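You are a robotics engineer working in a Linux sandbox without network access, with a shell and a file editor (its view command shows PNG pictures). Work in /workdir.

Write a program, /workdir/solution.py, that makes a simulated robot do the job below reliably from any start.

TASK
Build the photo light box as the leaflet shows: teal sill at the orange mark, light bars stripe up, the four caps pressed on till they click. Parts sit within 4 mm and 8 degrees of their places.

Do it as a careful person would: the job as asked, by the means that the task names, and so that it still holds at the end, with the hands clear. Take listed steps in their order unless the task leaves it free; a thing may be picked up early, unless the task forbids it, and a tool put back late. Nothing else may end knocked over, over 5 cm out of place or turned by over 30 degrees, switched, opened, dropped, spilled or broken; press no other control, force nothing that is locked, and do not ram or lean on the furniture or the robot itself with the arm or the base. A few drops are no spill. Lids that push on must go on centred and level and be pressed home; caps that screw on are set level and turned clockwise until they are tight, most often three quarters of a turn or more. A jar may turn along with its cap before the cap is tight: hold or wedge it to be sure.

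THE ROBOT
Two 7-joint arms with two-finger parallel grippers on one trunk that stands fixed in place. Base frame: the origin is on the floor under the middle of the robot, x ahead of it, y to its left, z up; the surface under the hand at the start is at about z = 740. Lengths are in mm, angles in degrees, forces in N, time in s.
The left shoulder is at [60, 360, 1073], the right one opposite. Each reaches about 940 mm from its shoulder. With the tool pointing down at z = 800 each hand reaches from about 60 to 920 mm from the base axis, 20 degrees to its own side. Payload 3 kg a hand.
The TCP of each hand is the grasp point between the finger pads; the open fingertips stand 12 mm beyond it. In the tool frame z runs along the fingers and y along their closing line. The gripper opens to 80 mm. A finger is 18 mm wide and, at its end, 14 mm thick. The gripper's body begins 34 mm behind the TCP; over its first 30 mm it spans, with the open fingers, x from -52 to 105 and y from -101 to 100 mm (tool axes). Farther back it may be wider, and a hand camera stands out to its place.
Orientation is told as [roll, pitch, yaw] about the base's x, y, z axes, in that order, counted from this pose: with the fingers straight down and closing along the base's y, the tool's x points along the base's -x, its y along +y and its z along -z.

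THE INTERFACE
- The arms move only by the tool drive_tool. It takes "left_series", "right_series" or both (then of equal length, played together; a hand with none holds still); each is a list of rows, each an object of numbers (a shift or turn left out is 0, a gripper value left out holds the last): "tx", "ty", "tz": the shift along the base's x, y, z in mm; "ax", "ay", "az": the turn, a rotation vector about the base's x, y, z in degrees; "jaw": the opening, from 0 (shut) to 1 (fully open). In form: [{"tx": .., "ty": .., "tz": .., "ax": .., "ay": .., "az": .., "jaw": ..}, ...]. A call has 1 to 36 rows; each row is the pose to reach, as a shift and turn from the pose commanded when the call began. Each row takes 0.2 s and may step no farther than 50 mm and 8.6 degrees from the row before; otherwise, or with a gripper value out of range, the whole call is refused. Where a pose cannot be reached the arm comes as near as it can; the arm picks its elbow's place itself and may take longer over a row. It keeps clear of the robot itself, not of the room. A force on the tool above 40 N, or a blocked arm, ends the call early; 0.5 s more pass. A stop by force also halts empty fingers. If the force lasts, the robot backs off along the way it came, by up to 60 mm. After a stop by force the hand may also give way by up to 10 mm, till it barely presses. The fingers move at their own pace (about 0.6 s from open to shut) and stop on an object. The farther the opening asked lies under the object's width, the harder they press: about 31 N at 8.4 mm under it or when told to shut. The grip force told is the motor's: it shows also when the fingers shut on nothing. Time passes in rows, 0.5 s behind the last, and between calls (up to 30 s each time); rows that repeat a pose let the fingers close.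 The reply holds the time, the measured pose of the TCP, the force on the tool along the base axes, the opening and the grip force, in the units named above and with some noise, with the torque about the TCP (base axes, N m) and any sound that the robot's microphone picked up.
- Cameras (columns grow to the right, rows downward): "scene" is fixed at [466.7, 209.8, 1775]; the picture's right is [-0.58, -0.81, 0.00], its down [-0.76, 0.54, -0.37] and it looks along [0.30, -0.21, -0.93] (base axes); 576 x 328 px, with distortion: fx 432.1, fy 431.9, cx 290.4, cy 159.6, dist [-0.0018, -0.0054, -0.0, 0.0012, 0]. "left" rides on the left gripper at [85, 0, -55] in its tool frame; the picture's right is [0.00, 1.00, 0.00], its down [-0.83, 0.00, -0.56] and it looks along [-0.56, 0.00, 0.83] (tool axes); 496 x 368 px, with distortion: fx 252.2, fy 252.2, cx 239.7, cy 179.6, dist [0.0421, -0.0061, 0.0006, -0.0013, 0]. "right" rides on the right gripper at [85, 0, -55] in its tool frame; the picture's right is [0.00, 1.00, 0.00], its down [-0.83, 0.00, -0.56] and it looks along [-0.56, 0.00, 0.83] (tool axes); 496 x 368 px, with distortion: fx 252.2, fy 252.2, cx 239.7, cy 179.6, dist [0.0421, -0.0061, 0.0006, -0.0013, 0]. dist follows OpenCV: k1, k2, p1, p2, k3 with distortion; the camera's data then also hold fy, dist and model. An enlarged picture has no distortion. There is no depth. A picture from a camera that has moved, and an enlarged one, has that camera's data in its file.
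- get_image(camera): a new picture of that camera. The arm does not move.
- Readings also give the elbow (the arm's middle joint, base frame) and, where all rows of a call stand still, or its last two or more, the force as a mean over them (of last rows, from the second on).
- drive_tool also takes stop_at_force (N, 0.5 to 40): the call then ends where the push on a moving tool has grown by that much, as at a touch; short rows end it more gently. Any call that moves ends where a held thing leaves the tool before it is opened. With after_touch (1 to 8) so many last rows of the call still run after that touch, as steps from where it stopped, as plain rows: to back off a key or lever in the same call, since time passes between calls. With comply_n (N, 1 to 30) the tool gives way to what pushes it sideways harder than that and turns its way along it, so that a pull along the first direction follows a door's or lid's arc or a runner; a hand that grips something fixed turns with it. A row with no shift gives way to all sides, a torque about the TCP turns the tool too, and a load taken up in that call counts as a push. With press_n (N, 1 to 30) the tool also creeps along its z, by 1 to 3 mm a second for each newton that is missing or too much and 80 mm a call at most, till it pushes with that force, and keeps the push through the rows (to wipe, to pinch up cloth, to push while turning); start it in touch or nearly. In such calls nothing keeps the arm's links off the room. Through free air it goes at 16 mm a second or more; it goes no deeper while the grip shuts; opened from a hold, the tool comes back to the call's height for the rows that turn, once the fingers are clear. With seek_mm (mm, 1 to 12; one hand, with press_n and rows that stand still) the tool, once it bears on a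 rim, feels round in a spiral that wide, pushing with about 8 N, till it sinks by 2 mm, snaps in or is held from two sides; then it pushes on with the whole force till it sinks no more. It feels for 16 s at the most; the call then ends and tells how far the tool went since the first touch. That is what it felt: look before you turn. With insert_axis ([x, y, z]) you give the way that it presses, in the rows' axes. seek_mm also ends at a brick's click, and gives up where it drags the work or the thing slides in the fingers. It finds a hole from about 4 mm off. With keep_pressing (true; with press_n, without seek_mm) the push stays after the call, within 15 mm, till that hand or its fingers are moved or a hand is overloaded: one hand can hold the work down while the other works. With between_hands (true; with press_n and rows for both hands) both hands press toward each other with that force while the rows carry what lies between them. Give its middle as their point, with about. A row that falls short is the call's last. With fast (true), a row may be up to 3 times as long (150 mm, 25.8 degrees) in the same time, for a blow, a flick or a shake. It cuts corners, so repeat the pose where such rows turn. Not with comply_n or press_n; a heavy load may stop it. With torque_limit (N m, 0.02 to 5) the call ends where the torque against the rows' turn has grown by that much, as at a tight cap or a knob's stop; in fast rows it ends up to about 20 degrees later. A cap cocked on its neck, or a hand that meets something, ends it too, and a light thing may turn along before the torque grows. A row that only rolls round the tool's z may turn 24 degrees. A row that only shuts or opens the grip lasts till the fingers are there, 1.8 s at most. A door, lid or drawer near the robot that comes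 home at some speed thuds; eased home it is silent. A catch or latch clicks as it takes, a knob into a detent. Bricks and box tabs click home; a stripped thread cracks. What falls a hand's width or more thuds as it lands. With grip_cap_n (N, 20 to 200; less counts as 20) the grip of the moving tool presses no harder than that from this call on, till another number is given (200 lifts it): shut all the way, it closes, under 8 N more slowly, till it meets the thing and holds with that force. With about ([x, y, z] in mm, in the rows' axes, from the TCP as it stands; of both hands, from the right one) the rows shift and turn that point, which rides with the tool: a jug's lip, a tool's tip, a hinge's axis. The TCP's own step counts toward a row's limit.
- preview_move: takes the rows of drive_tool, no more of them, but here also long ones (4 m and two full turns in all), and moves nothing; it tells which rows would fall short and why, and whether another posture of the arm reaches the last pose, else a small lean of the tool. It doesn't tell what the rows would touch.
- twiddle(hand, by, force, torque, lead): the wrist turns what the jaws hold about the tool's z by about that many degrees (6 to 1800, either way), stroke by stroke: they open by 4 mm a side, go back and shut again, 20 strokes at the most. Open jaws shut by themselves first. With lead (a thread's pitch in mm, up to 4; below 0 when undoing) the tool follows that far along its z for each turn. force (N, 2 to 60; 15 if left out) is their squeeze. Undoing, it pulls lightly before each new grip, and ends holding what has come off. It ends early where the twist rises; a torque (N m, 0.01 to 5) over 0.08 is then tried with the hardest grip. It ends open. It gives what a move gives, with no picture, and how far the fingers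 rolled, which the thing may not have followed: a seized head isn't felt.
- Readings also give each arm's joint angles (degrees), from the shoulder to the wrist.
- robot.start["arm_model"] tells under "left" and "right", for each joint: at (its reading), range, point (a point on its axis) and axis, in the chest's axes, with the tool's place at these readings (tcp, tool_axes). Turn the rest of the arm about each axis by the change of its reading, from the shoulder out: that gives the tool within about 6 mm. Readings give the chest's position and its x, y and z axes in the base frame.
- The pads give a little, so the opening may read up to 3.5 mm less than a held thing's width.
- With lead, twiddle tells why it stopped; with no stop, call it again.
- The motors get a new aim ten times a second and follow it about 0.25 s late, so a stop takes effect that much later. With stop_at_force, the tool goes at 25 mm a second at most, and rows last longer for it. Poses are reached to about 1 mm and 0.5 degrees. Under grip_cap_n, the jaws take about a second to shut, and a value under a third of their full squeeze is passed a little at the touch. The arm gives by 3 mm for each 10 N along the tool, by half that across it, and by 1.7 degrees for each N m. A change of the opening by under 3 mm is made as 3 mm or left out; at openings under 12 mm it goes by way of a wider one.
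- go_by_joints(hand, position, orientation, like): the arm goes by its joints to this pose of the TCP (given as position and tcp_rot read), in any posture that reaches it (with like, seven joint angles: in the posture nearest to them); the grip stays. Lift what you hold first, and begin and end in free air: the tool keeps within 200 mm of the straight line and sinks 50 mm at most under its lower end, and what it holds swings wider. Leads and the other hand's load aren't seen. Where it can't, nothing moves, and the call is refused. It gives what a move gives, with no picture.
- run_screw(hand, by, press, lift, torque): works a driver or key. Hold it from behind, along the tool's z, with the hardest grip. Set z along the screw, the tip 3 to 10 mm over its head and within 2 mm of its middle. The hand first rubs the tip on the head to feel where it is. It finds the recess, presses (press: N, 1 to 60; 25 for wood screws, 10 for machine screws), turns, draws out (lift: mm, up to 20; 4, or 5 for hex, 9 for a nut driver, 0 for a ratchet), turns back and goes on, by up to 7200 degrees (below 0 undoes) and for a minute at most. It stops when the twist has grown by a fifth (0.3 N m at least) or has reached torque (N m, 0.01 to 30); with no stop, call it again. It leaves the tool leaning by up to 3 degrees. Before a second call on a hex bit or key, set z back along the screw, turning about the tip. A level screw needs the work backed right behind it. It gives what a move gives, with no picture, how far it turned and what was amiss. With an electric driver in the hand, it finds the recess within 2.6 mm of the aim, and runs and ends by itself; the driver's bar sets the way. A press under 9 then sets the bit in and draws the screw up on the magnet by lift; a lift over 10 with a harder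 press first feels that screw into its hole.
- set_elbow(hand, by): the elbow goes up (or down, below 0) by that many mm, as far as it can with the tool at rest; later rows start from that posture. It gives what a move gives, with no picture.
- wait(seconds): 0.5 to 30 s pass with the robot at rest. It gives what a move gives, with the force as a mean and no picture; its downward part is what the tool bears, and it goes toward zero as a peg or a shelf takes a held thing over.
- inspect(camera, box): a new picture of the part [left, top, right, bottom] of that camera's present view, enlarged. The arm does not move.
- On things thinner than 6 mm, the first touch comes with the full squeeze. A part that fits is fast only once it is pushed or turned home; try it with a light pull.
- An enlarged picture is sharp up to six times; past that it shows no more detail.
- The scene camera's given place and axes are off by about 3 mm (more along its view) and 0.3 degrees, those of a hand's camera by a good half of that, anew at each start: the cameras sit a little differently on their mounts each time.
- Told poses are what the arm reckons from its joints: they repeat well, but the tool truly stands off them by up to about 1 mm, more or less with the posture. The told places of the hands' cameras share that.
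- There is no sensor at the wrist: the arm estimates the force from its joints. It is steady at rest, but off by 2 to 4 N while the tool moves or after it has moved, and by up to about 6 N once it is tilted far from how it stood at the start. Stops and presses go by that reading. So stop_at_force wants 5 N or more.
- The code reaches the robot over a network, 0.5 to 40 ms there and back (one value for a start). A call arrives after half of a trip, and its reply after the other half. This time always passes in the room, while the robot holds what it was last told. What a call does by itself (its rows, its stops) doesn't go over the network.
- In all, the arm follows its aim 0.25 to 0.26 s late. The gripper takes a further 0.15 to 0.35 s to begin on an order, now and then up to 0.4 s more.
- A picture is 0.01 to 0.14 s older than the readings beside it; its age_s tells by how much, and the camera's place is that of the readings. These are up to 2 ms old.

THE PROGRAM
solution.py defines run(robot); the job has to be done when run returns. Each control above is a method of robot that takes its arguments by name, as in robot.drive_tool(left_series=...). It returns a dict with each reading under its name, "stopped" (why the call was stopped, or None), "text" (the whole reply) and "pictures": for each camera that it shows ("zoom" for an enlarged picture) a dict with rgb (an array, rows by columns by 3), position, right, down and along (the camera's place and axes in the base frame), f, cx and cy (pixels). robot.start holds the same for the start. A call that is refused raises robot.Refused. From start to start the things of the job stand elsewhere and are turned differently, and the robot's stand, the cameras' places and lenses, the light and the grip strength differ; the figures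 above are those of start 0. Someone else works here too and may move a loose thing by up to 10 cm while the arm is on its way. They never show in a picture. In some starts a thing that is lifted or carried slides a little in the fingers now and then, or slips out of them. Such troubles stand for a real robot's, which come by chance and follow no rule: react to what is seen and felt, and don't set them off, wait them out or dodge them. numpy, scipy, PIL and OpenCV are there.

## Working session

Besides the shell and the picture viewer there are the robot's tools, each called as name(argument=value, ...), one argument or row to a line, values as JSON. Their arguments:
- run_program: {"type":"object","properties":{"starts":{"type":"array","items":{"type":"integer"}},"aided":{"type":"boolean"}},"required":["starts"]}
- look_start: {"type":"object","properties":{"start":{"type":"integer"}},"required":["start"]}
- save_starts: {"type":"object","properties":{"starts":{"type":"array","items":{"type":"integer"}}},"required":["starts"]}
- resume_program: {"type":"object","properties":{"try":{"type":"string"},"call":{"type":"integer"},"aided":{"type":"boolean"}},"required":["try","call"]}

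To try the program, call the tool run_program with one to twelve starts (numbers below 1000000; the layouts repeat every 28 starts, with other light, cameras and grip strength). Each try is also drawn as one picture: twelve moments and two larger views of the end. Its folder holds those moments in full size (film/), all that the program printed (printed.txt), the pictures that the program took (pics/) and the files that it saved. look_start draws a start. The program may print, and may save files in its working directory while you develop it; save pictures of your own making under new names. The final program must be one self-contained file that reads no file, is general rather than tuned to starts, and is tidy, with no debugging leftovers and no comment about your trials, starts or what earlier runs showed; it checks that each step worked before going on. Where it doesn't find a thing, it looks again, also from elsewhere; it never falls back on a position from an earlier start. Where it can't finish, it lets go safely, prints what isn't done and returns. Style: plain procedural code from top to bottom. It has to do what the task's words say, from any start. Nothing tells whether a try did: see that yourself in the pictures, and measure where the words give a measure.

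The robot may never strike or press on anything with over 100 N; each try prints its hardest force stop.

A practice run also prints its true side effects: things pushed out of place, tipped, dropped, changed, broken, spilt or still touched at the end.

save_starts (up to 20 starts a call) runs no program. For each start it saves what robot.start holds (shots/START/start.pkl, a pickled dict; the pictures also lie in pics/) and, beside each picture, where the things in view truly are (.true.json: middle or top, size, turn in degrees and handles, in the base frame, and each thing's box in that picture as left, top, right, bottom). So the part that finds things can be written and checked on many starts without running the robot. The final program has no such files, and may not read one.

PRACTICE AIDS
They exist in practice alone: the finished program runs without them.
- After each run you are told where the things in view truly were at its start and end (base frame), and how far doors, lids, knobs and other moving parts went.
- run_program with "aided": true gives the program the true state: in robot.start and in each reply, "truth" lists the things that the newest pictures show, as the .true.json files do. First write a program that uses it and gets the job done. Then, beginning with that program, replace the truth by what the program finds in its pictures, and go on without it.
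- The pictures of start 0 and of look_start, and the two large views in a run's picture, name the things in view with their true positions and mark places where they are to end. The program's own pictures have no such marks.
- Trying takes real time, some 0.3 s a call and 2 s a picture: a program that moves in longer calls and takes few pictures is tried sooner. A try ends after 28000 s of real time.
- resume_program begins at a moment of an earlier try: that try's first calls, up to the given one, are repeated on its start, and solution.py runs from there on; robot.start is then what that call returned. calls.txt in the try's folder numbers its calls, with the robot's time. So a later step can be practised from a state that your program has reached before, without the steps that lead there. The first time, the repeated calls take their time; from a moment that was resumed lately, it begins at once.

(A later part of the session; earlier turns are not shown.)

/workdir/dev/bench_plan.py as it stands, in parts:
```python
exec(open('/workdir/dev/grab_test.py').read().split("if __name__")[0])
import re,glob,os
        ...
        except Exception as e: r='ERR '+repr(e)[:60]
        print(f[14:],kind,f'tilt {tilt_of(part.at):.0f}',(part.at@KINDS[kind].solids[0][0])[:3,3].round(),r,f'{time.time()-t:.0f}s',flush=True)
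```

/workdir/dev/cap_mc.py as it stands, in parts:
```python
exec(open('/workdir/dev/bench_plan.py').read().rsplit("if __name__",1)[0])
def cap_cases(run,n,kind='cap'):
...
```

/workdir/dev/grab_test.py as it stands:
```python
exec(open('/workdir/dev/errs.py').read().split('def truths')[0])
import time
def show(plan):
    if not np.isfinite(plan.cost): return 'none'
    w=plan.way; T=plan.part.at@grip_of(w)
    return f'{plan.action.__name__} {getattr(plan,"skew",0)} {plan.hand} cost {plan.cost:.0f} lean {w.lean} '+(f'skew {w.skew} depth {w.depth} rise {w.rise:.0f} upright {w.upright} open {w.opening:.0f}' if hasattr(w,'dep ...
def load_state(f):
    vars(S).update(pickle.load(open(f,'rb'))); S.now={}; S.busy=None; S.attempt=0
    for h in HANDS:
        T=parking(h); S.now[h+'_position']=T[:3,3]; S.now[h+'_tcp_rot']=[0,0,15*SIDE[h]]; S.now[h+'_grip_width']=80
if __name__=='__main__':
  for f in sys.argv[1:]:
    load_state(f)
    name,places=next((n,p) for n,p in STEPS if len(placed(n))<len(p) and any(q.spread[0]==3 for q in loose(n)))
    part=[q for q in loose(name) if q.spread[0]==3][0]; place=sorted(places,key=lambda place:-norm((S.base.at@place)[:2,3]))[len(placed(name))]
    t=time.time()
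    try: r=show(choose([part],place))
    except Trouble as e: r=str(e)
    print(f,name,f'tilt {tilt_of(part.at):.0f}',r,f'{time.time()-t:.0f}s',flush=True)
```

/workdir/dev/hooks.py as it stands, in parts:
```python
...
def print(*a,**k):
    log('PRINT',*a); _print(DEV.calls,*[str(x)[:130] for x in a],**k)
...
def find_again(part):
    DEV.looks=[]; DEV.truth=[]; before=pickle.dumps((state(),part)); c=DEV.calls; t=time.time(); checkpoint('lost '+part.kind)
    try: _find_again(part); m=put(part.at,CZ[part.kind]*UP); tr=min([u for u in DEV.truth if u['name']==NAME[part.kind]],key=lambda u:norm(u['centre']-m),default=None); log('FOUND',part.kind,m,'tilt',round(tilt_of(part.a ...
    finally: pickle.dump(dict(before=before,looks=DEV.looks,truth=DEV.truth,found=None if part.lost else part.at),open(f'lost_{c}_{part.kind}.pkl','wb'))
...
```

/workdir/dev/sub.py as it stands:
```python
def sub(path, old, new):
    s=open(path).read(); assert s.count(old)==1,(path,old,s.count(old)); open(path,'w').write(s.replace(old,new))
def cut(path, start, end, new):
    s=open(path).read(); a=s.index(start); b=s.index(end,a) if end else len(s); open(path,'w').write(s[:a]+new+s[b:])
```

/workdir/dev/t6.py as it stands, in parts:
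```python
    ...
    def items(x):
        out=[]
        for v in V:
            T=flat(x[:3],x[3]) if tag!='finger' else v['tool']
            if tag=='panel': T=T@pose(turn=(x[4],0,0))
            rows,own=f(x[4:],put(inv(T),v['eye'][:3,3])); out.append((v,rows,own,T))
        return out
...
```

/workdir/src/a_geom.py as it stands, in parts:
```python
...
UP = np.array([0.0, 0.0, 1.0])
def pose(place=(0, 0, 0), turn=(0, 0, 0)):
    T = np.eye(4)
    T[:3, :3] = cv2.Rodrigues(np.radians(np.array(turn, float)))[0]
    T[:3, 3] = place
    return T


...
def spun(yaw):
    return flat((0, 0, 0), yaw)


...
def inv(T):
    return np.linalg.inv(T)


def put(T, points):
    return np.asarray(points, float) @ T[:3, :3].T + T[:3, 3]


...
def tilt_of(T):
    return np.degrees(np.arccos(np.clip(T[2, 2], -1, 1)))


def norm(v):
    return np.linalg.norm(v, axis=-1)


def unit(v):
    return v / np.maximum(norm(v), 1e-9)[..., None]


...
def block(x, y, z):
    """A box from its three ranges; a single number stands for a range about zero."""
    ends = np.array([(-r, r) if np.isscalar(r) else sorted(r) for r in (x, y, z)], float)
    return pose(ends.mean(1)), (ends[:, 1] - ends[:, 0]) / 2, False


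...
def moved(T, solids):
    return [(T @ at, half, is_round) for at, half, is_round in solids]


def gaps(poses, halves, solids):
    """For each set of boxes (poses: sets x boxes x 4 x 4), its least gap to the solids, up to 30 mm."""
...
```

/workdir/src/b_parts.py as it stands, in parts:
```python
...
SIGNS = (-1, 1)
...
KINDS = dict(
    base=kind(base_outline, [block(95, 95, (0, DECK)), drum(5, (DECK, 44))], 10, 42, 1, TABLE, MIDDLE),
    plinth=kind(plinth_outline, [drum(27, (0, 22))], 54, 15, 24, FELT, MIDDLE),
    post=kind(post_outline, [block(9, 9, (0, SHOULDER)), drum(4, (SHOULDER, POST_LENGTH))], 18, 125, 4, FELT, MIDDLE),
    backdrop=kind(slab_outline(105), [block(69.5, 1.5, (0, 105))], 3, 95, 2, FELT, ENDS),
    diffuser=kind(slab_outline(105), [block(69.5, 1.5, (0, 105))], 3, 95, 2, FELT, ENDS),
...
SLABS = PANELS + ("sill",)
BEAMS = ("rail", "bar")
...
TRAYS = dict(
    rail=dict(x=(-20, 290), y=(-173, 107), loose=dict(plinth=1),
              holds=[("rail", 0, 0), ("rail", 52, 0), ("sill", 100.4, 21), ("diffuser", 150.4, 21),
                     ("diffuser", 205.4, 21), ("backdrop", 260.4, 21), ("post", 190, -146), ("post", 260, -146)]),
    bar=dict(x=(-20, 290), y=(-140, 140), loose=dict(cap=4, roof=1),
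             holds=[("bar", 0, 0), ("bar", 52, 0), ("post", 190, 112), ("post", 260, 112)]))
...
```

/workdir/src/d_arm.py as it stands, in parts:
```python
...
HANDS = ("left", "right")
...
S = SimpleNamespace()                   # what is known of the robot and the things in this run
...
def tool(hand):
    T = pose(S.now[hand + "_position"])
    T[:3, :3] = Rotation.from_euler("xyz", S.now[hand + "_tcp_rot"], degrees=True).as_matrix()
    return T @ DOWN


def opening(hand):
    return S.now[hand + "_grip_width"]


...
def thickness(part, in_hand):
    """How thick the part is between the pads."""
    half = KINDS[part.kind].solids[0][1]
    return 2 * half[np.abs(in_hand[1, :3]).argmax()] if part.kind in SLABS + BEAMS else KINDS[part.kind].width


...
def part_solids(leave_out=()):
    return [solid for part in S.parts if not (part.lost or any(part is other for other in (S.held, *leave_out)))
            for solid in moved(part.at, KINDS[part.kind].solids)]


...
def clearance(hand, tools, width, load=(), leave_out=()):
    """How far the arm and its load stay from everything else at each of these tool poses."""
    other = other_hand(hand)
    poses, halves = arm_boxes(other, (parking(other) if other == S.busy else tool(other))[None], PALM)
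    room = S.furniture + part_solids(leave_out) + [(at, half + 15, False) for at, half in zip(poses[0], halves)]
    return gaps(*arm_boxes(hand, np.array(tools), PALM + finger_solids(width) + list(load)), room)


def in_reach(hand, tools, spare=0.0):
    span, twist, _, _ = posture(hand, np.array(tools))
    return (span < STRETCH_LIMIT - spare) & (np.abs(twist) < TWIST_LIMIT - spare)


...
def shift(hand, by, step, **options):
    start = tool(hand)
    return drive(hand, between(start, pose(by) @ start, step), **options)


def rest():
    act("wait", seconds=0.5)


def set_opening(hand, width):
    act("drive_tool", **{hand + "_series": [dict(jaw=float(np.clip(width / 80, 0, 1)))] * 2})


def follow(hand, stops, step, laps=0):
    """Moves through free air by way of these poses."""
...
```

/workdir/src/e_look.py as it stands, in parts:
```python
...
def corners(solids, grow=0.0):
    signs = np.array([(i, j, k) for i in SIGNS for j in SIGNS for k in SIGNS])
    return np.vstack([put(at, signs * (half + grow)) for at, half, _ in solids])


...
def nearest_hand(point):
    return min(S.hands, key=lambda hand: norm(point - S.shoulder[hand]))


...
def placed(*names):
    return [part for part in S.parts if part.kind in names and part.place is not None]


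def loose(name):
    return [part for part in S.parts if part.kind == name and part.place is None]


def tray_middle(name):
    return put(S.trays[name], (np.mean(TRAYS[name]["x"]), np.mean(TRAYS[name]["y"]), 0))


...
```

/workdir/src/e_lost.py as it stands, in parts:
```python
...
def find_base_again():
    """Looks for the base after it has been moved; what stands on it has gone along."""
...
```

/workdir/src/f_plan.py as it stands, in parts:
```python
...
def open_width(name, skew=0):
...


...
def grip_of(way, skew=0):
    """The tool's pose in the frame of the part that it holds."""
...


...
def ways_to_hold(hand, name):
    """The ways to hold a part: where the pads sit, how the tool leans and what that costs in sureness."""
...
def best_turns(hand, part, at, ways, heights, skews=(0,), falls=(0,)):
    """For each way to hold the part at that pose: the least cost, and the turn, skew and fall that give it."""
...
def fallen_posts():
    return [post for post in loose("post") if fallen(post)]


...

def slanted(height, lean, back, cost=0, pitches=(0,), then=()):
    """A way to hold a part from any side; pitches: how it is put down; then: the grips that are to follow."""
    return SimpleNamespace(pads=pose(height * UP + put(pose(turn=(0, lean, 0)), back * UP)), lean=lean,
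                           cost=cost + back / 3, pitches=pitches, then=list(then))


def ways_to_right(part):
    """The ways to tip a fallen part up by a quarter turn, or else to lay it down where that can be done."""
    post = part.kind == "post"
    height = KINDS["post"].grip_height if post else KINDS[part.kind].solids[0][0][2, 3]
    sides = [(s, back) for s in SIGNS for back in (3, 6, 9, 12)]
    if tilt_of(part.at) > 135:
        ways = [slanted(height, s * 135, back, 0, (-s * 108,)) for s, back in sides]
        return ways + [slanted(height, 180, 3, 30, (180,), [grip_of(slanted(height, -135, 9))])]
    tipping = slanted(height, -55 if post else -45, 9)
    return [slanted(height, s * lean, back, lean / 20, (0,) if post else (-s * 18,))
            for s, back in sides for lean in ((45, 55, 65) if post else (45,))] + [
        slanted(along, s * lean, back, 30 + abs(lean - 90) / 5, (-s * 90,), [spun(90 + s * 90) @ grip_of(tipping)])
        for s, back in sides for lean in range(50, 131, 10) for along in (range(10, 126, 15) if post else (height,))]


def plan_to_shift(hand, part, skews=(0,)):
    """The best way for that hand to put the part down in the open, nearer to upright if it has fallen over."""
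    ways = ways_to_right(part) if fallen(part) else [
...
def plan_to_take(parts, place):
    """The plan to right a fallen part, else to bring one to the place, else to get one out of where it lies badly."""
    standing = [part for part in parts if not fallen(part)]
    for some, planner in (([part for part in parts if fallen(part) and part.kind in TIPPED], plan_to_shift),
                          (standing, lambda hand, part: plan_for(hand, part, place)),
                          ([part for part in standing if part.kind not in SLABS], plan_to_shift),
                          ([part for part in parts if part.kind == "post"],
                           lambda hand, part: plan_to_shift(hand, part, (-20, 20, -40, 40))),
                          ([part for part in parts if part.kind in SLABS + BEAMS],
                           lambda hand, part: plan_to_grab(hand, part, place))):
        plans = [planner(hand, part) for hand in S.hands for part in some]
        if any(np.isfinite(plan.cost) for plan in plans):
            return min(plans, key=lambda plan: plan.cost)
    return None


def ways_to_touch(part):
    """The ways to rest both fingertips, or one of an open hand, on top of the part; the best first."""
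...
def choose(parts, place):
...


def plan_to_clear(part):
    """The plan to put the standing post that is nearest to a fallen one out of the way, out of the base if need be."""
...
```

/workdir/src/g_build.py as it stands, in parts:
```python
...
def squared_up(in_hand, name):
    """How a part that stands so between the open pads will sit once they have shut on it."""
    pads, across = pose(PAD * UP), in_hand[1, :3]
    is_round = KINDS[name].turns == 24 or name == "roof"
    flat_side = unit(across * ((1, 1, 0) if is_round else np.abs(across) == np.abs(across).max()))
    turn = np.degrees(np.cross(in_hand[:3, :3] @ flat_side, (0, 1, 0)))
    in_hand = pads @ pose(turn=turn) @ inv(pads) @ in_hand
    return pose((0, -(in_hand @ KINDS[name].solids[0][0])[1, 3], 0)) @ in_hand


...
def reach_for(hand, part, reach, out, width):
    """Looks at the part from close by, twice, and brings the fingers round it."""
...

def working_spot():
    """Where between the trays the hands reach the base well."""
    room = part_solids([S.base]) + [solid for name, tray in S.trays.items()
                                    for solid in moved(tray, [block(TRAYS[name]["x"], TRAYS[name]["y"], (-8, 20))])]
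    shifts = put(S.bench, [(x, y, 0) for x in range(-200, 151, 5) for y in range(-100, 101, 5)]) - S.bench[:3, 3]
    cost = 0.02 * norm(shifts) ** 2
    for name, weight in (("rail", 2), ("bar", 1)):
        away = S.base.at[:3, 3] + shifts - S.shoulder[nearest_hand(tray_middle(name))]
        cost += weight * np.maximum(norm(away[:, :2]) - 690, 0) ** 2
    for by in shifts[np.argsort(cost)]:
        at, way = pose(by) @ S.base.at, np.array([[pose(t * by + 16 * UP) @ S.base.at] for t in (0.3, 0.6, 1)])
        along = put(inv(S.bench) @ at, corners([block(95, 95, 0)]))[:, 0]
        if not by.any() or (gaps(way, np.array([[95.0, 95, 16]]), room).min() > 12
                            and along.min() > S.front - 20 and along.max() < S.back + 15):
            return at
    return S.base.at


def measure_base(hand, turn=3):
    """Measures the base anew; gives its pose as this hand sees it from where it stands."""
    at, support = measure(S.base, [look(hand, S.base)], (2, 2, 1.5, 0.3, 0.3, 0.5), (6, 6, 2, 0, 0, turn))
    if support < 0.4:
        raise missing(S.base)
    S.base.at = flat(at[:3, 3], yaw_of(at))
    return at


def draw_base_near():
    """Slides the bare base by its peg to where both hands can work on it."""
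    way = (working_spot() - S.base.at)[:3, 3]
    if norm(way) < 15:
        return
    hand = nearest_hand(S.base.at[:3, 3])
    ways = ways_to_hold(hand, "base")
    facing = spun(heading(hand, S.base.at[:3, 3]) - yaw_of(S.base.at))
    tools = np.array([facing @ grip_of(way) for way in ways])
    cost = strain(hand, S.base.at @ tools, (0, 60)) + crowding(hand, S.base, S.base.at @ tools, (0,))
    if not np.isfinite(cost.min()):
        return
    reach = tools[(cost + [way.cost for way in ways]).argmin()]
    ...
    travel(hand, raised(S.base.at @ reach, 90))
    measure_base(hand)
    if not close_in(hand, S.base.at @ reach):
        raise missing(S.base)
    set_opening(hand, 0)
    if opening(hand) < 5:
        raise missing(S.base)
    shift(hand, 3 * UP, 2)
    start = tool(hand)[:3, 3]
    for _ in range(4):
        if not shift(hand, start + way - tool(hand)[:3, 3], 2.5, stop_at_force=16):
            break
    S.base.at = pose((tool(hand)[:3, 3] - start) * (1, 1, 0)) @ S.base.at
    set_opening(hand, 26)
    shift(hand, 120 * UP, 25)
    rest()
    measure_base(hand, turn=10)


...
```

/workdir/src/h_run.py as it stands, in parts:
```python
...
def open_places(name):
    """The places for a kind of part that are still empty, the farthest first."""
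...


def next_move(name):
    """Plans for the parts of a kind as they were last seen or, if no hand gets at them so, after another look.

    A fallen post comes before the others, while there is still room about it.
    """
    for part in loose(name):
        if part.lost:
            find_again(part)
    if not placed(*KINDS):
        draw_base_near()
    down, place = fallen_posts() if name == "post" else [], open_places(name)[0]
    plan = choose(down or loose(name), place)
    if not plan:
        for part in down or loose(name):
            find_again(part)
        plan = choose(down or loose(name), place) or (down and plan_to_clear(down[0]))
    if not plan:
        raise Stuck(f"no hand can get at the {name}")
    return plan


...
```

View /tmp/m.png

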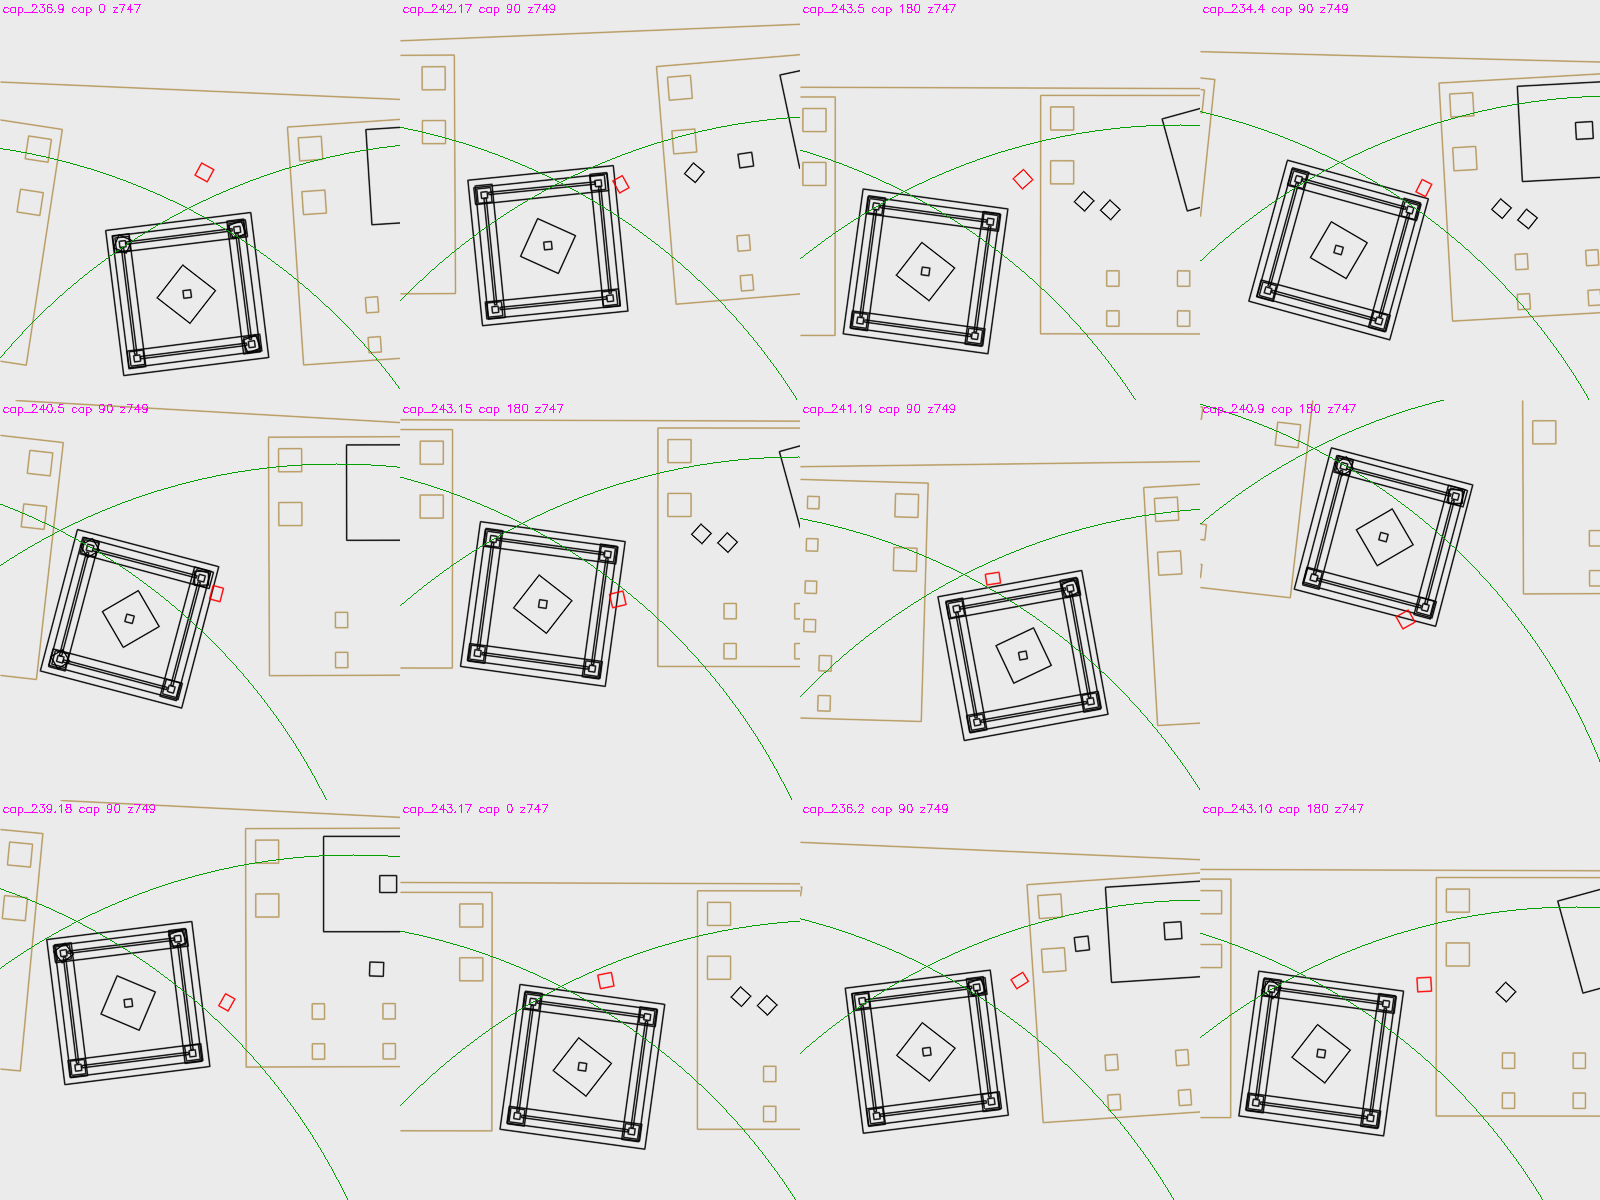

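```bash
cd /workdir && cat > dev/cap_why.py <<'E'
exec(open('/workdir/dev/bench_plan.py').read().rsplit("if __name__",1)[0])
for f in sorted(glob.glob('/tmp/cap_*.pkl'))[int(sys.argv[1])::2]:
    load_state(f); S.held=None
    part=[q for q in loose('cap') if q.spread[0]==3][-1]; place=open_places('cap')[0]
    w=ways_to_touch(part); m=part.at@KINDS['cap'].solids[0][0]; q=put(inv(S.base.at),m[:3,3])
    keep=S.parts; S.parts=[p for p in keep if p is not S.base and p.place is None]
    nb=[plan_to_shift(h,part).cost for h in HANDS]; S.parts=keep
    print(f[9:-4],round(tilt_of(part.at)),m[:2,3].round(),'off',round(np.abs(q[:2]).max()-95),'touch',len(w),w and round(w[0].cost),'nobox',round(min(min(nb),999)),flush=True)
E
export OMP_NUM_THREADS=1; (python3 dev/cap_why.py 0 > /tmp/w0.txt & python3 dev/cap_why.py 1 > /tmp/w1.txt; wait); sort /tmp/w0.txt /tmp/w1.txt; grep -h "FOUND cap" runs/*/log.txt | wc -l
```

```text
234.13 90 [587. -95.] off 15 touch 105 3 nobox 9
234.14 90 [736. -88.] off 14 touch 12 6 nobox 9
234.19 180 [ 764. -100.] off 43 touch 279 1 nobox 7
234.2 90 [770. -15.] off 27 touch 0 [] nobox 10
234.4 90 [ 729. -109.] off 12 touch 48 3 nobox 39
234.5 90 [728. -85.] off 5 touch 0 [] nobox 9
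234.9 90 [ 685. -111.] off 4 touch 0 [] nobox 39
235.13 90 [ 719. -236.] off 52 touch 300 1 nobox 9
235.19 90 [761. -91.] off 10 touch 0 [] nobox 9
235.4 90 [ 611. -192.] off 2 touch 0 [] nobox 9
236.10 90 [ 742. -107.] off 23 touch 232 2 nobox 38
236.19 90 [697. -99.] off 10 touch 12 5 nobox 8
236.2 90 [ 744. -120.] off 36 touch 300 1 nobox 47
236.6 90 [ 727. -116.] off 30 touch 279 2 nobox 38
236.9 0 [810. -22.] off 59 touch 0 [] nobox 10
237.1 90 [ 731. -120.] off 3 touch 0 [] nobox 36
237.10 90 [520. -98.] off 19 touch 331 3 nobox 9
237.11 0 [819. -56.] off 79 touch 22 3 nobox 10
237.15 90 [ 616. -194.] off 21 touch 163 3 nobox 8
237.16 90 [ 586. -223.] off 55 touch 338 1 nobox 38
237.19 90 [ 576. -187.] off 21 touch 264 3 nobox 8
237.7 180 [ 741. -142.] off 16 touch 0 [] nobox 8
237.9 0 [779. -28.] off 34 touch 0 [] nobox 8
239.0 0 [ 701. -164.] off 7 touch 0 [] nobox 7
239.1 90 [ 617. -201.] off 33 touch 303 2 nobox 38
239.14 180 [ 559. -147.] off 12 touch 53 5 nobox 8
239.18 90 [ 658. -195.] off 32 touch 300 2 nobox 38
239.6 0 [ 740. -161.] off 9 touch 0 [] nobox 7
240.14 90 [ 604. -197.] off 20 touch 164 3 nobox 8
240.15 0 [ 620. -185.] off 3 touch 0 [] nobox 8
240.4 90 [766. -87.] off 19 touch 0 [] nobox 9
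240.5 90 [ 681. -203.] off 6 touch 2 6 nobox 9
240.9 180 [ 541. -119.] off 1 touch 0 [] nobox 7
241.12 90 [ 672. -234.] off 62 touch 300 1 nobox 38
241.13 90 [ 573. -151.] off 1 touch 0 [] nobox 9
241.15 90 [ 589. -205.] off 19 touch 348 2 nobox 8
241.19 90 [757. -38.] off 10 touch 0 [] nobox 37
241.4 90 [ 650. -178.] off 3 touch 0 [] nobox 9
242.1 90 [766. -94.] off 23 touch 226 2 nobox 10
242.12 90 [ 675. -118.] off 38 touch 313 1 nobox 11
242.13 90 [733. -81.] off 7 touch 0 [] nobox 35
242.14 180 [699. -87.] off 9 touch 0 [] nobox 7
242.15 90 [814. -68.] off 29 touch 16 5 nobox 9
242.17 90 [760. -79.] off 7 touch 0 [] nobox 35
242.2 180 [787. -22.] off 7 touch 0 [] nobox 8
242.3 180 [686. -87.] off 7 touch 0 [] nobox 7
242.6 0 [751. -80.] off 8 touch 0 [] nobox 6
242.9 0 [793. -34.] off 11 touch 0 [] nobox 8
243.0 90 [543. -95.] off 10 touch 95 4 nobox 9
243.10 180 [ 748. -161.] off 25 touch 300 1 nobox 7
243.14 0 [ 678. -132.] off 6 touch 0 [] nobox 7
243.15 180 [ 664. -125.] off 1 touch 0 [] nobox 7
243.17 0 [771. -58.] off 20 touch 0 [] nobox 7
243.4 90 [ 661. -127.] off 3 touch 0 [] nobox 9
243.5 180 [ 778. -154.] off 41 touch 300 1 nobox 7
27
```

```bash
cd /workdir && OMP_NUM_THREADS=1 python3 dev/bench_plan.py cap 2>&1 | cut -c1-150
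```

```text
021_start2/state_1179.pkl cap tilt 0 [ 805. -266.  756.] fetch 0 right cost 7 lean 0  tooltilt 0 0s
037_start145/state_1006.pkl cap tilt 0 [800. 279. 757.] fetch 0 left cost 13 lean 30  tooltilt 30 0s
```

```bash
cd /workdir && grep -B12 "FOUND cap" runs/*/log.txt | grep "FOUND cap\|slipped\|FORCED" | cut -c6-120; echo; grep -ho "the [a-z]* slipped" runs/*/log.txt runs/06[23]*/printed.txt | sort | uniq -c; grep -h "FORCED DROP" runs/*/log.txt | awk '{print $3}' | sort | uniq -c; python3 -c "
import pickle,glob
" ; sed -n 1,60p src/e_look.py >/dev/null; grep -n "furniture" src/e_look.py
```

```text
017_start9/log.txt:FOUND cap [ 547.13 -136.26  872.49] tilt 90 43s
021_start2/log.txt:FOUND cap [ 830.25 -294.69  755.76] tilt 1 39s ('err', array([1.25, 0.31, 0.76]), 0)
021_start2/log.txt-FORCED DROP cap 4 924
021_start2/log.txt-PRINT again the cap slipped out of the fingers
021_start2/log.txt:FOUND cap [ 718.02 -461.13  756.03] tilt 1 42s ('err', array([-110.98, -166.13,    1.03]), 0)
021_start2/log.txt-FORCED DROP cap 3 963
021_start2/log.txt-PRINT again the cap slipped out of the fingers
021_start2/log.txt:FOUND cap [ 724.29 -378.44  756.39] tilt 1 36s ('err', array([-104.71,  -83.44,    1.39]), 0)
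021_start2/log.txt-FORCED DROP cap 8 1063
021_start2/log.txt-PRINT again the cap slipped out of the fingers
021_start2/log.txt:FOUND cap [ 760.26 -304.87  755.76] tilt 1 38s ('err', array([-68.74,  -9.87,   0.76]), 0)
021_start2/log.txt-FORCED DROP cap 14 1129
021_start2/log.txt-PRINT again the cap slipped out of the fingers
021_start2/log.txt:FOUND cap [ 805.24 -266.14  756.37] tilt 0 64s ('err', array([1.24, 0.86, 1.37]), 0)
022_start33/log.txt:FOUND cap [726.71 183.04 756.14] tilt 0 72s ('err', array([-0.29,  0.04,  1.14]), 0)
022_start6/log.txt-PRINT Trying again: the cap slipped out of the fingers.
022_start6/log.txt:FOUND cap [ 737.38 -403.36  756.88] tilt 90 66s ('err', array([ -54.62, -206.36,    1.88]), 0)
022_start6/log.txt:FOUND cap [ 734.64 -384.67  754.9 ] tilt 0 48s ('err', array([ -57.36, -187.67,   -0.1 ]), 0)
031_start89/log.txt-PRINT Trying again: the cap slipped out of the fingers.
031_start89/log.txt:FOUND cap [811.48 169.12 755.41] tilt 0 38s ('err', array([  13.48, -286.88, -147.59]), 0)
031_start89/log.txt:FOUND cap [846.38  83.13 756.01] tilt 0 37s ('err', array([  49.38, -372.87, -146.99]), 0)
036_start123/log.txt:FOUND cap [ 653.65 -327.85  756.05] tilt 1 61s ('err', array([  66.65, -155.85, -146.95]), 0)
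037_start140/log.txt-FORCED DROP cap 4 1130
037_start140/log.txt-PRINT again 1131 the cap slipped out of the fingers
037_start140/log.txt:FOUND cap [ 703.16 -311.64  754.21] tilt 1 35s ('err', array([-68.84, -78.64,  -0.79]), 0)
037_start141/log.txt-FORCED DROP cap 4 755
037_start141/log.txt-PRINT again 756 the cap slipped out of the fingers
037_start141/log.txt:FOUND cap [ 663.25 -315.3   755.89] tilt 0 49s ('err', array([-60.75, -15.3 ,   0.89]), 0)
037_start145/log.txt-FORCED DROP cap 11 977
037_start145/log.txt-PRINT again 978 the cap slipped out of the fingers
037_start145/log.txt:FOUND cap [799.57 278.67 756.61] tilt 0 34s ('err', array([1.57, 0.67, 1.61]), 0)
037_start145/log.txt-FORCED DROP cap 18 1018
037_start145/log.txt-PRINT again 1019 the cap slipped out of the fingers
037_start145/log.txt:FOUND cap [920.67 300.5  765.05] tilt 0 32s ('err', array([125.67,  19.5 ,  10.05]), 0)
037_start145/log.txt:FOUND cap [777.95 128.24 756.91] tilt 0 35s ('err', array([ -17.05, -152.76,    1.91]), 0)
037_start145/log.txt:FOUND cap [893.13 305.24 756.36] tilt 179 36s ('err', array([ 196.13,  -24.76, -146.64]), 0)
037_start145/log.txt:FOUND cap [883.03 294.91 759.01] tilt 90 38s ('err', array([ 186.03,  -35.09, -143.99]), 0)
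037_start145/log.txt:FOUND cap [537.73 585.65 758.64] tilt 90 39s ('err', array([-159.27,  255.65, -144.36]), 0)
037_start145/log.txt:FOUND cap [522.46 574.2  756.21] tilt 0 36s ('err', array([-174.54,  244.2 , -146.79]), 0)
039_start168/log.txt-PRINT Trying again: the cap slipped out of the fingers.
039_start168/log.txt:FOUND cap [ 696.95 -353.51  757.25] tilt 91 28s ('err', array([ -75.05, -120.51,    2.25]), 0)
039_start168/log.txt:FOUND cap [ 707.91 -363.5   755.81] tilt 0 40s ('err', array([ -64.09, -130.5 ,    0.81]), 0)
042_start201/log.txt:FOUND cap [877.33 112.   757.21] tilt 0 35s ('err', array([ 122.33, -288.  , -145.79]), 0)
042_start201/log.txt:BASEFOUND cap [ 0.47 -0.44  0.  ] 0.10540015300756522
042_start202/log.txt:FOUND cap [ 769.95 -316.68  754.48] tilt 0 36s ('err', array([ -22.05, -119.68,   -0.52]), 0)
042_start202/log.txt:BASEFOUND cap [0.24 0.41 0.  ] -0.027942954592816704

     20 the backdrop slipped
     21 the bar slipped
     13 the cap slipped
     28 the diffuser slipped
     12 the plinth slipped
     51 the post slipped
     22 the rail slipped
      6 the roof slipped
      9 the sill slipped
     15 backdrop
     12 bar
      8 cap
     23 diffuser
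     10 plinth
     40 post
     15 rail
      3 roof
      7 sill
232:    S.furniture += moved(tray, [block(TRAYS[name]["x"], TRAYS[name]["y"], (-8, 0.5))])
236:        S.furniture += moved(at, holder_solids(held))
278:        S.furniture += moved(S.bench, [block((S.front, S.back), (edge + 170 * s, edge + 400 * s), (0, 290))])
280:    S.furniture += moved(leaflet, [block((0, 100), 900, (0, 340))])
```

View /workdir/start0/pics/000_scene.png

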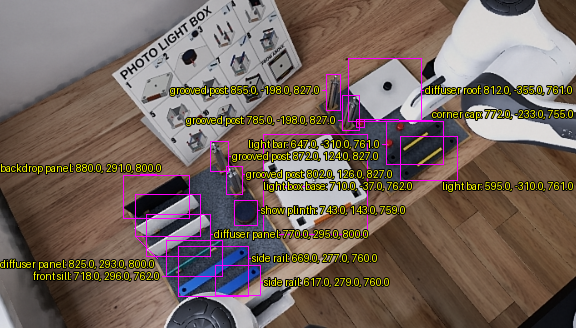

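```bash
cd /workdir && cp -r src dev/src_bak10 && cat dev/sub.py | head -20 && python3 - <<'E'
exec(open('dev/sub.py').read())
sub('src/f_plan.py','''def slanted(height, lean, back, cost=0, pitches=(0,), then=()):
    """A way to hold a part from any side; pitches: how it is put down; then: the grips that are to follow."""
    return SimpleNamespace(pads=pose(height * UP + put(pose(turn=(0, lean, 0)), back * UP)), lean=lean,
                           cost=cost + back / 3, pitches=pitches, then=list(then))
''','''def slanted(height, lean, back, cost=0, pitches=(0,), then=(), roll=0):
    """A way to hold a part from any side; pitches: how it is put down; then: the grips that are to follow."""
    pads = pose(height * UP + put(pose(turn=(0, lean, 0)), back * UP), (roll, 0, 0))
    return SimpleNamespace(pads=pads, lean=lean, cost=cost + back / 3, pitches=pitches, then=list(then))
''')
sub('src/f_plan.py','''    sides = [(s, back) for s in SIGNS for back in (3, 6, 9, 12)]
    if tilt_of(part.at) > 135:
        ways = [slanted(height, s * 135, back, 0, (-s * 108,)) for s, back in sides]
        return ways + [slanted(height, 180, 3, 30, (180,), [grip_of(slanted(height, -135, 9))])]
    tipping = slanted(height, -55 if post else -45, 9)
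    return [slanted(height, s * lean, back, lean / 20, (0,) if post else (-s * 18,))
            for s, back in sides for lean in ((45, 55, 65) if post else (45,))] + [
        slanted(along, s * lean, back, 30 + abs(lean - 90) / 5, (-s * 90,), [spun(90 + s * 90) @ grip_of(tipping)])
        for s, back in sides for lean in range(50, 131, 10) for along in (range(10, 126, 15) if post else (height,))]
''','''    sides = [(s, back) for s in SIGNS for back in (3, 6, 9, 12)]
    if tilt_of(part.at) > 135:
        tipping = grip_of(slanted(height, -135, 9))
        return [slanted(height, s * 135, back, 0, (-s * 108,)) for s, back in sides] + [
            slanted(height, s * lean, back, 66 - lean / 5, (180,), [spun(90 + s * 90) @ tipping])
            for s, back in sides for lean in range(140, 181, 10)]
    tipping = grip_of(slanted(height, -55 if post else -45, 9))
    by_faces = [slanted(height, s * 90, back, 35, (-s * 90,), [spun(90 + s * 90) @ tipping], 90) for s, back in sides]
    return by_faces * (not post) + [slanted(height, s * lean, back, lean / 20, (0,) if post else (-s * 18,))
                                    for s, back in sides for lean in ((45, 55, 65) if post else (45,))] + [
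        slanted(along, s * lean, back, 30 + abs(lean - 90) / 5, (-s * 90,), [spun(90 + s * 90) @ tipping])
        for s, back in sides for lean in range(50, 131, 10) for along in (range(10, 126, 15) if post else (height,))]
''')
sub('src/f_plan.py','''([part for part in parts if part.kind == "post"],''','''([part for part in parts if part.kind in ("post", "cap")],''')
sub('src/d_arm.py','''if part.kind in SLABS + BEAMS else KINDS[part.kind].width''','''if part.kind != "roof" else KINDS["roof"].width''')
sub('src/g_build.py','''    is_round = KINDS[name].turns == 24 or name == "roof"
''','''    is_round = (KINDS[name].turns == 24 or name == "roof") and abs(across[2]) < 0.7
''')
E
cat > dev/cap_redo.py <<'E'
exec(open('/workdir/dev/bench_plan.py').read().rsplit("if __name__",1)[0])
for f in sorted(glob.glob('/tmp/cap_*.pkl'))[int(sys.argv[1])::2]:
    load_state(f); S.held=None
    part=[q for q in loose('cap') if q.spread[0]==3][-1]; place=open_places('cap')[0]
    m=part.at@KINDS['cap'].solids[0][0]; q=put(inv(S.base.at),m[:3,3]); t=time.time(); p=choose([part],place)
    print(f[9:-4],round(tilt_of(part.at)),m[:2,3].round(),'off',round(np.abs(q[:2]).max()-95),'STUCK' if not p else p.action.__name__+(f' {p.cost:.0f} skew {p.skew}' if p.action is fetch else ''),f'{time.time()-t:.0f}s',flush=True)
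E
head -5 dev/grab_test.py; dev/build.sh; export OMP_NUM_THREADS=1; (python3 dev/cap_redo.py 0 > /tmp/w0.txt & python3 dev/cap_redo.py 1 > /tmp/w1.txt; wait); sort /tmp/w0.txt /tmp/w1.txt
```

```text
def sub(path, old, new):
    s=open(path).read(); assert s.count(old)==1,(path,old,s.count(old)); open(path,'w').write(s.replace(old,new))
def cut(path, start, end, new):
    s=open(path).read(); a=s.index(start); b=s.index(end,a) if end else len(s); open(path,'w').write(s[:a]+new+s[b:])
exec(open('/workdir/dev/errs.py').read().split('def truths')[0])
import time
def show(plan):
    if not np.isfinite(plan.cost): return 'none'
    w=plan.way; T=plan.part.at@grip_of(w)
built
234.13 90 [587. -95.] off 15 drag 10s
234.14 90 [736. -88.] off 14 STUCK 5s
234.19 180 [ 764. -100.] off 43 fetch 46 skew 0 1s
234.2 90 [770. -15.] off 27 STUCK 4s
234.4 90 [ 729. -109.] off 12 drag 6s
234.5 90 [728. -85.] off 5 STUCK 6s
234.9 90 [ 685. -111.] off 4 STUCK 7s
235.13 90 [ 719. -236.] off 52 fetch 42 skew 0 0s
235.19 90 [761. -91.] off 10 STUCK 5s
235.4 90 [ 611. -192.] off 2 STUCK 7s
236.10 90 [ 742. -107.] off 23 drag 12s
236.19 90 [697. -99.] off 10 STUCK 7s
236.2 90 [ 744. -120.] off 36 drag 15s
236.6 90 [ 727. -116.] off 30 fetch 37 skew -40 2s
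236.9 0 [810. -22.] off 59 STUCK 2s
237.1 90 [ 731. -120.] off 3 STUCK 4s
237.10 90 [520. -98.] off 19 fetch 55 skew 20 2s
237.11 0 [819. -56.] off 79 STUCK 4s
237.15 90 [ 616. -194.] off 21 fetch 44 skew 0 1s
237.16 90 [ 586. -223.] off 55 fetch 41 skew 0 1s
237.19 90 [ 576. -187.] off 21 fetch 44 skew 0 1s
237.7 180 [ 741. -142.] off 16 STUCK 6s
237.9 0 [779. -28.] off 34 STUCK 3s
239.0 0 [ 701. -164.] off 7 STUCK 5s
239.1 90 [ 617. -201.] off 33 fetch 53 skew -20 2s
239.14 180 [ 559. -147.] off 12 fetch 51 skew 0 1s
239.18 90 [ 658. -195.] off 32 fetch 16 skew -20 2s
239.6 0 [ 740. -161.] off 9 STUCK 4s
240.14 90 [ 604. -197.] off 20 fetch 46 skew 0 1s
240.15 0 [ 620. -185.] off 3 STUCK 5s
240.4 90 [766. -87.] off 19 STUCK 4s
240.5 90 [ 681. -203.] off 6 STUCK 5s
240.9 180 [ 541. -119.] off 1 STUCK 8s
241.12 90 [ 672. -234.] off 62 fetch 46 skew 0 0s
241.13 90 [ 573. -151.] off 1 STUCK 6s
241.15 90 [ 589. -205.] off 19 drag 8s
241.19 90 [757. -38.] off 10 STUCK 4s
241.4 90 [ 650. -178.] off 3 STUCK 5s
242.1 90 [766. -94.] off 23 fetch 53 skew 20 2s
242.12 90 [ 675. -118.] off 38 fetch 45 skew 0 0s
242.13 90 [733. -81.] off 7 STUCK 5s
242.14 180 [699. -87.] off 9 STUCK 7s
242.15 90 [814. -68.] off 29 drag 3s
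242.17 90 [760. -79.] off 7 STUCK 4s
242.2 180 [787. -22.] off 7 STUCK 5s
242.3 180 [686. -87.] off 7 STUCK 7s
242.6 0 [751. -80.] off 8 STUCK 4s
242.9 0 [793. -34.] off 11 STUCK 3s
243.0 90 [543. -95.] off 10 STUCK 8s
243.10 180 [ 748. -161.] off 25 fetch 45 skew 0 1s
243.14 0 [ 678. -132.] off 6 STUCK 5s
243.15 180 [ 664. -125.] off 1 STUCK 8s
243.17 0 [771. -58.] off 20 STUCK 4s
243.4 90 [ 661. -127.] off 3 STUCK 7s
243.5 180 [ 778. -154.] off 41 fetch 44 skew 0 1s
```

```bash
cd /workdir && grep -n "def placed" -A6 src/e_look.py; grep -n "def loose" -A4 src/e_look.py; grep -n "def missing" -A6 src/e_look.py; grep -n "def sightings" -A32 src/e_look.py;  python3 - <<'E'
exec(open('dev/sub.py').read())
cut('src/g_build.py','def working_spot():','def measure_base(','')
sub('src/g_build.py','''def draw_base_near():
    """Slides the bare base by its peg to where both hands can work on it."""
    way = (working_spot() - S.base.at)[:3, 3]
    if norm(way) < 15:
''','''def slide_base(hand, by):
    """Slides the base with all that is on it, by what the fingers have shut on, and lets go."""
    start, width = tool(hand)[:3, 3], opening(hand)
    for _ in range(4):
        if not shift(hand, start + by - tool(hand)[:3, 3], 2.5, stop_at_force=16):
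            break
    for part in box_parts():
        part.at = pose((tool(hand)[:3, 3] - start) * (1, 1, 0)) @ part.at
    set_opening(hand, width + 17)
    shift(hand, 120 * UP, 25)


def make_room(plan):
    hand, handle = plan.hand, plan.handle
    reach_for(hand, handle, plan.reach, UP, open_width(handle.kind))
    set_opening(hand, 0)
    slide_base(hand, plan.by)
    plan.part.lost = S.base.lost = True
    find_base_again()


def draw_base_near():
    """Slides the bare base by its peg to where both hands can work on it."""
    way = way_to_working_spot()
    if norm(way) < 15:
''')
cut('src/g_build.py','''    start = tool(hand)[:3, 3]
    for _ in range(4):
        if not shift(hand, start + way''','''    rest()
    measure_base(hand, turn=10)''','''    slide_base(hand, way)
''')
open('src/f_plan.py','a').write('''
def box_parts():
    return [S.base] + placed(*KINDS)


def best_slide(cost_of, leave_out=()):
    """The shift along the bench that costs least, of those that the base has room for."""
    room = part_solids([*box_parts(), *leave_out])
    for name, tray in S.trays.items():
        room += moved(tray, [block(TRAYS[name]["x"], TRAYS[name]["y"], (-8, 20))])
    shifts = put(S.bench, [(x, y, 0) for x in range(-200, 151, 5) for y in range(-100, 101, 5)]) - S.bench[:3, 3]
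    for by in shifts[np.argsort(cost_of(shifts))]:
        way = np.array([[pose(t * by + 16 * UP) @ S.base.at] for t in (0.3, 0.6, 1)])
        along = put(inv(S.bench) @ way[-1, 0], corners([block(95, 95, 0)]))[:, 0]
        if not by.any() or (gaps(way, np.array([[95.0, 95, 16]]), room).min() > 12
                            and along.min() > S.front - 20 and along.max() < S.back + 15):
            return by


def remoteness(shifts):
    """What it costs the arms to work on the base after each of these shifts."""
    cost = 0
    for name, weight in (("rail", 2), ("bar", 1)):
        away = S.base.at[:3, 3] + shifts - S.shoulder[nearest_hand(tray_middle(name))]
        cost += weight * np.maximum(norm(away[:, :2]) - 690, 0) ** 2
    return cost


def way_to_working_spot():
    return best_slide(lambda shifts: 0.02 * norm(shifts) ** 2 + remoteness(shifts))


def plan_to_make_room(part):
    """The plan to slide the box away from a part that lies beside it. It is held at its rear, lest it tip."""
    spot = put(inv(S.base.at), (part.at @ KINDS[part.kind].solids[0][0])[:3, 3])[:2]
    side = np.abs(spot).argmax()

    def cost_of(shifts):
        spots = spot - shifts @ S.base.at[:3, :2]
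        cost = norm(shifts) / 4 - np.minimum(np.abs(spots).max(1), 210) + remoteness(shifts) / 100
        return np.where(spots[:, side] / spot[side] < 1, np.inf, cost)

    by, plans = best_slide(cost_of, [part]), []
    for hand, handle in product(S.hands, placed("post", *BEAMS) if norm(by) > 9 and abs(spot[side]) > 95 else ()):
        ways = [way for way in ways_to_hold(hand, handle.kind) if way.pads[0, 3] == 0]
        costs, picks = best_turns(hand, handle, handle.at, ways, (0, 30, 60))
        for way, cost, pick in zip(ways, costs, picks):
            reach = pick[0] @ grip_of(way)
            path = np.array([pose(t * by) @ handle.at @ reach for t in (0.5, 1)])
            if np.isfinite(cost) and in_reach(hand, path).all() and clearance(hand, path, 40, (), box_parts()).min() > 3:
                cost += way.cost + (handle.at - S.base.at)[:3, 3] @ unit(by) / 4
                plans.append(SimpleNamespace(action=make_room, cost=cost, hand=hand, part=part, handle=handle,
                                             reach=reach, by=by))
    return min(plans, key=lambda plan: plan.cost, default=None)


''')
sub('src/h_run.py','''    down, place = fallen_posts() if name == "post" else [], open_places(name)[0]
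    plan = choose(down or loose(name), place)
    if not plan:
        for part in down or loose(name):
            find_again(part)
        plan = choose(down or loose(name), place) or (down and plan_to_clear(down[0]))
''','''    down, place = fallen_posts() if name == "post" else [], open_places(name)[0]
    parts = down or loose(name)
    plan = choose(parts, place)
    if not plan:
        for part in parts:
            find_again(part)
        plan = choose(parts, place) or (down and plan_to_clear(down[0])) or plan_to_make_room(parts[0])
''')
E
cat > dev/cap_room.py <<'E'
exec(open('/workdir/dev/bench_plan.py').read().rsplit("if __name__",1)[0])
tags=[l.split()[0] for f in ('/tmp/w0.txt','/tmp/w1.txt') for l in open(f) if 'STUCK' in l]
for tag in sorted(tags)[int(sys.argv[1])::2]:
    load_state(f'/tmp/cap_{tag}.pkl'); S.held=None
    part=[q for q in loose('cap') if q.spread[0]==3][-1]; place=open_places('cap')[0]
    m=part.at@KINDS['cap'].solids[0][0]; off=lambda:round(np.abs(put(inv(S.base.at),m[:3,3])[:2]).max()-95); o=off(); t=time.time(); r=plan_to_make_room(part); t=time.time()-t
    if not r: print(tag,'no room'); continue
    for q in box_parts(): q.at=pose(r.by)@q.at
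    p=choose([part],place)
    print(tag,round(tilt_of(part.at)),'off',o,off(),'by',r.by[:2].round(),r.handle.kind,f'{r.cost:.0f}','STUCK' if not p else p.action.__name__,f'{t:.0f}s',flush=True)
E
tail -c 200 src/f_plan.py | cat -A | tail -4; dev/build.sh; export OMP_NUM_THREADS=1; (python3 dev/cap_room.py 0 > /tmp/v0.txt & python3 dev/cap_room.py 1 > /tmp/v1.txt; wait); sort /tmp/v0.txt /tmp/v1.txt
```

```text
245:def placed(*names):
246-    return [part for part in S.parts if part.kind in names and part.place is not None]
247-
248-
249-def loose(name):
250-    return [part for part in S.parts if part.kind == name and part.place is None]
251-
249:def loose(name):
250-    return [part for part in S.parts if part.kind == name and part.place is None]
251-
252-
253-def tray_middle(name):
240:def missing(part):
241-    part.lost = True
242-    return Trouble(f"the {part.kind} is not where it was")
243-
244-
245-def placed(*names):
246-    return [part for part in S.parts if part.kind in names and part.place is not None]
179:def sightings(hand, view, name):
180-    """The poses at which the picture shows parts of a kind, the clearest first."""
181-    found, outline = [], box_outline if name == "base" else KINDS[name].outline
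182-    for guess in patches(view, name):
183-        if hidden(view["eye"][:3, 3], guess[None, :3, 3], S.leaflet, 0)[0]:
184-            continue
185-        close = picture(hand, S.parts, corners(moved(guess, KINDS[name].solids)), 15)
186-        top = pose(PATCHES[name][0] * UP)
187-        search = np.array([8, 8, 0, 0, 0, 4 * (KINDS[name].turns < 24)])
188-        at, support = fit([close], outline, guess, search + (0, 0, 2, 0, 0, 0), search)
189-        for yaw in range(0, 360, 45) if name in TILTS and support < 0.82 else ():
190-            tilted = guess @ top @ pose(-2 * UP, put(spun(yaw), (TILTS[name], 0, 0))) @ inv(top)
191-            search = np.array([5, 5, 2, TILTS[name] / 3, TILTS[name] / 3, search[5]])
192-            other, better = fit([close], outline, tilted, search, search, top)
193-            if better > support:
194-                at, support = other, better
195-        if support > 0.5 and (name != "base" or marked(close, at)):
196-            found.append((support, at))
197-    found = [at for _, at in sorted(found, key=lambda f: -f[0])]
198-    return [at for k, at in enumerate(found) if all(norm((at - other)[:2, 3]) > 12 for other in found[:k])]
199-
200-
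201-def tray_outline(name):
202-    (x0, x1), (y0, y1) = TRAYS[name]["x"], TRAYS[name]["y"]
203-    return fixed([rectangle((x1 - x0) / 2 - 6, (y1 - y0) / 2 - 6, 0, (40, 40), 6, ((x0 + x1) / 2, (y0 + y1) / 2))])
204-
205-
206-def find_tray(hand, view, name):
207-    """A tray's pose, from the two parts in its first rests and from its rim."""
208-    beams = sorted(sightings(hand, view, name)[:2], key=lambda at: norm(at[:2, 3]))
209-    guesses = []
210-    for at in beams:
211-        at = flat((*at[:2, 3], FELT), yaw_of(at) + 90)
                                             reach=reach, by=by))$
    return min(plans, key=lambda plan: plan.cost, default=None)$
$
$
built
234.14 no room
234.2 no room
234.5 no room
234.9 90 off 4 64 by [ 7. 60.] rail -17 fetch 1s
235.19 no room
235.4 no room
236.19 90 off 10 76 by [-7. 65.] rail -17 fetch 1s
236.9 0 off 59 71 by [-10. -10.] bar -15 STUCK 1s
237.1 no room
237.11 no room
237.7 no room
237.9 no room
239.0 no room
239.6 no room
240.15 no room
240.4 no room
240.5 no room
240.9 no room
241.13 no room
241.19 no room
241.4 no room
242.13 no room
242.14 no room
242.17 no room
242.2 no room
242.3 no room
242.6 no room
242.9 no room
243.0 no room
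243.14 no room
243.15 no room
243.17 no room
243.4 no room
```

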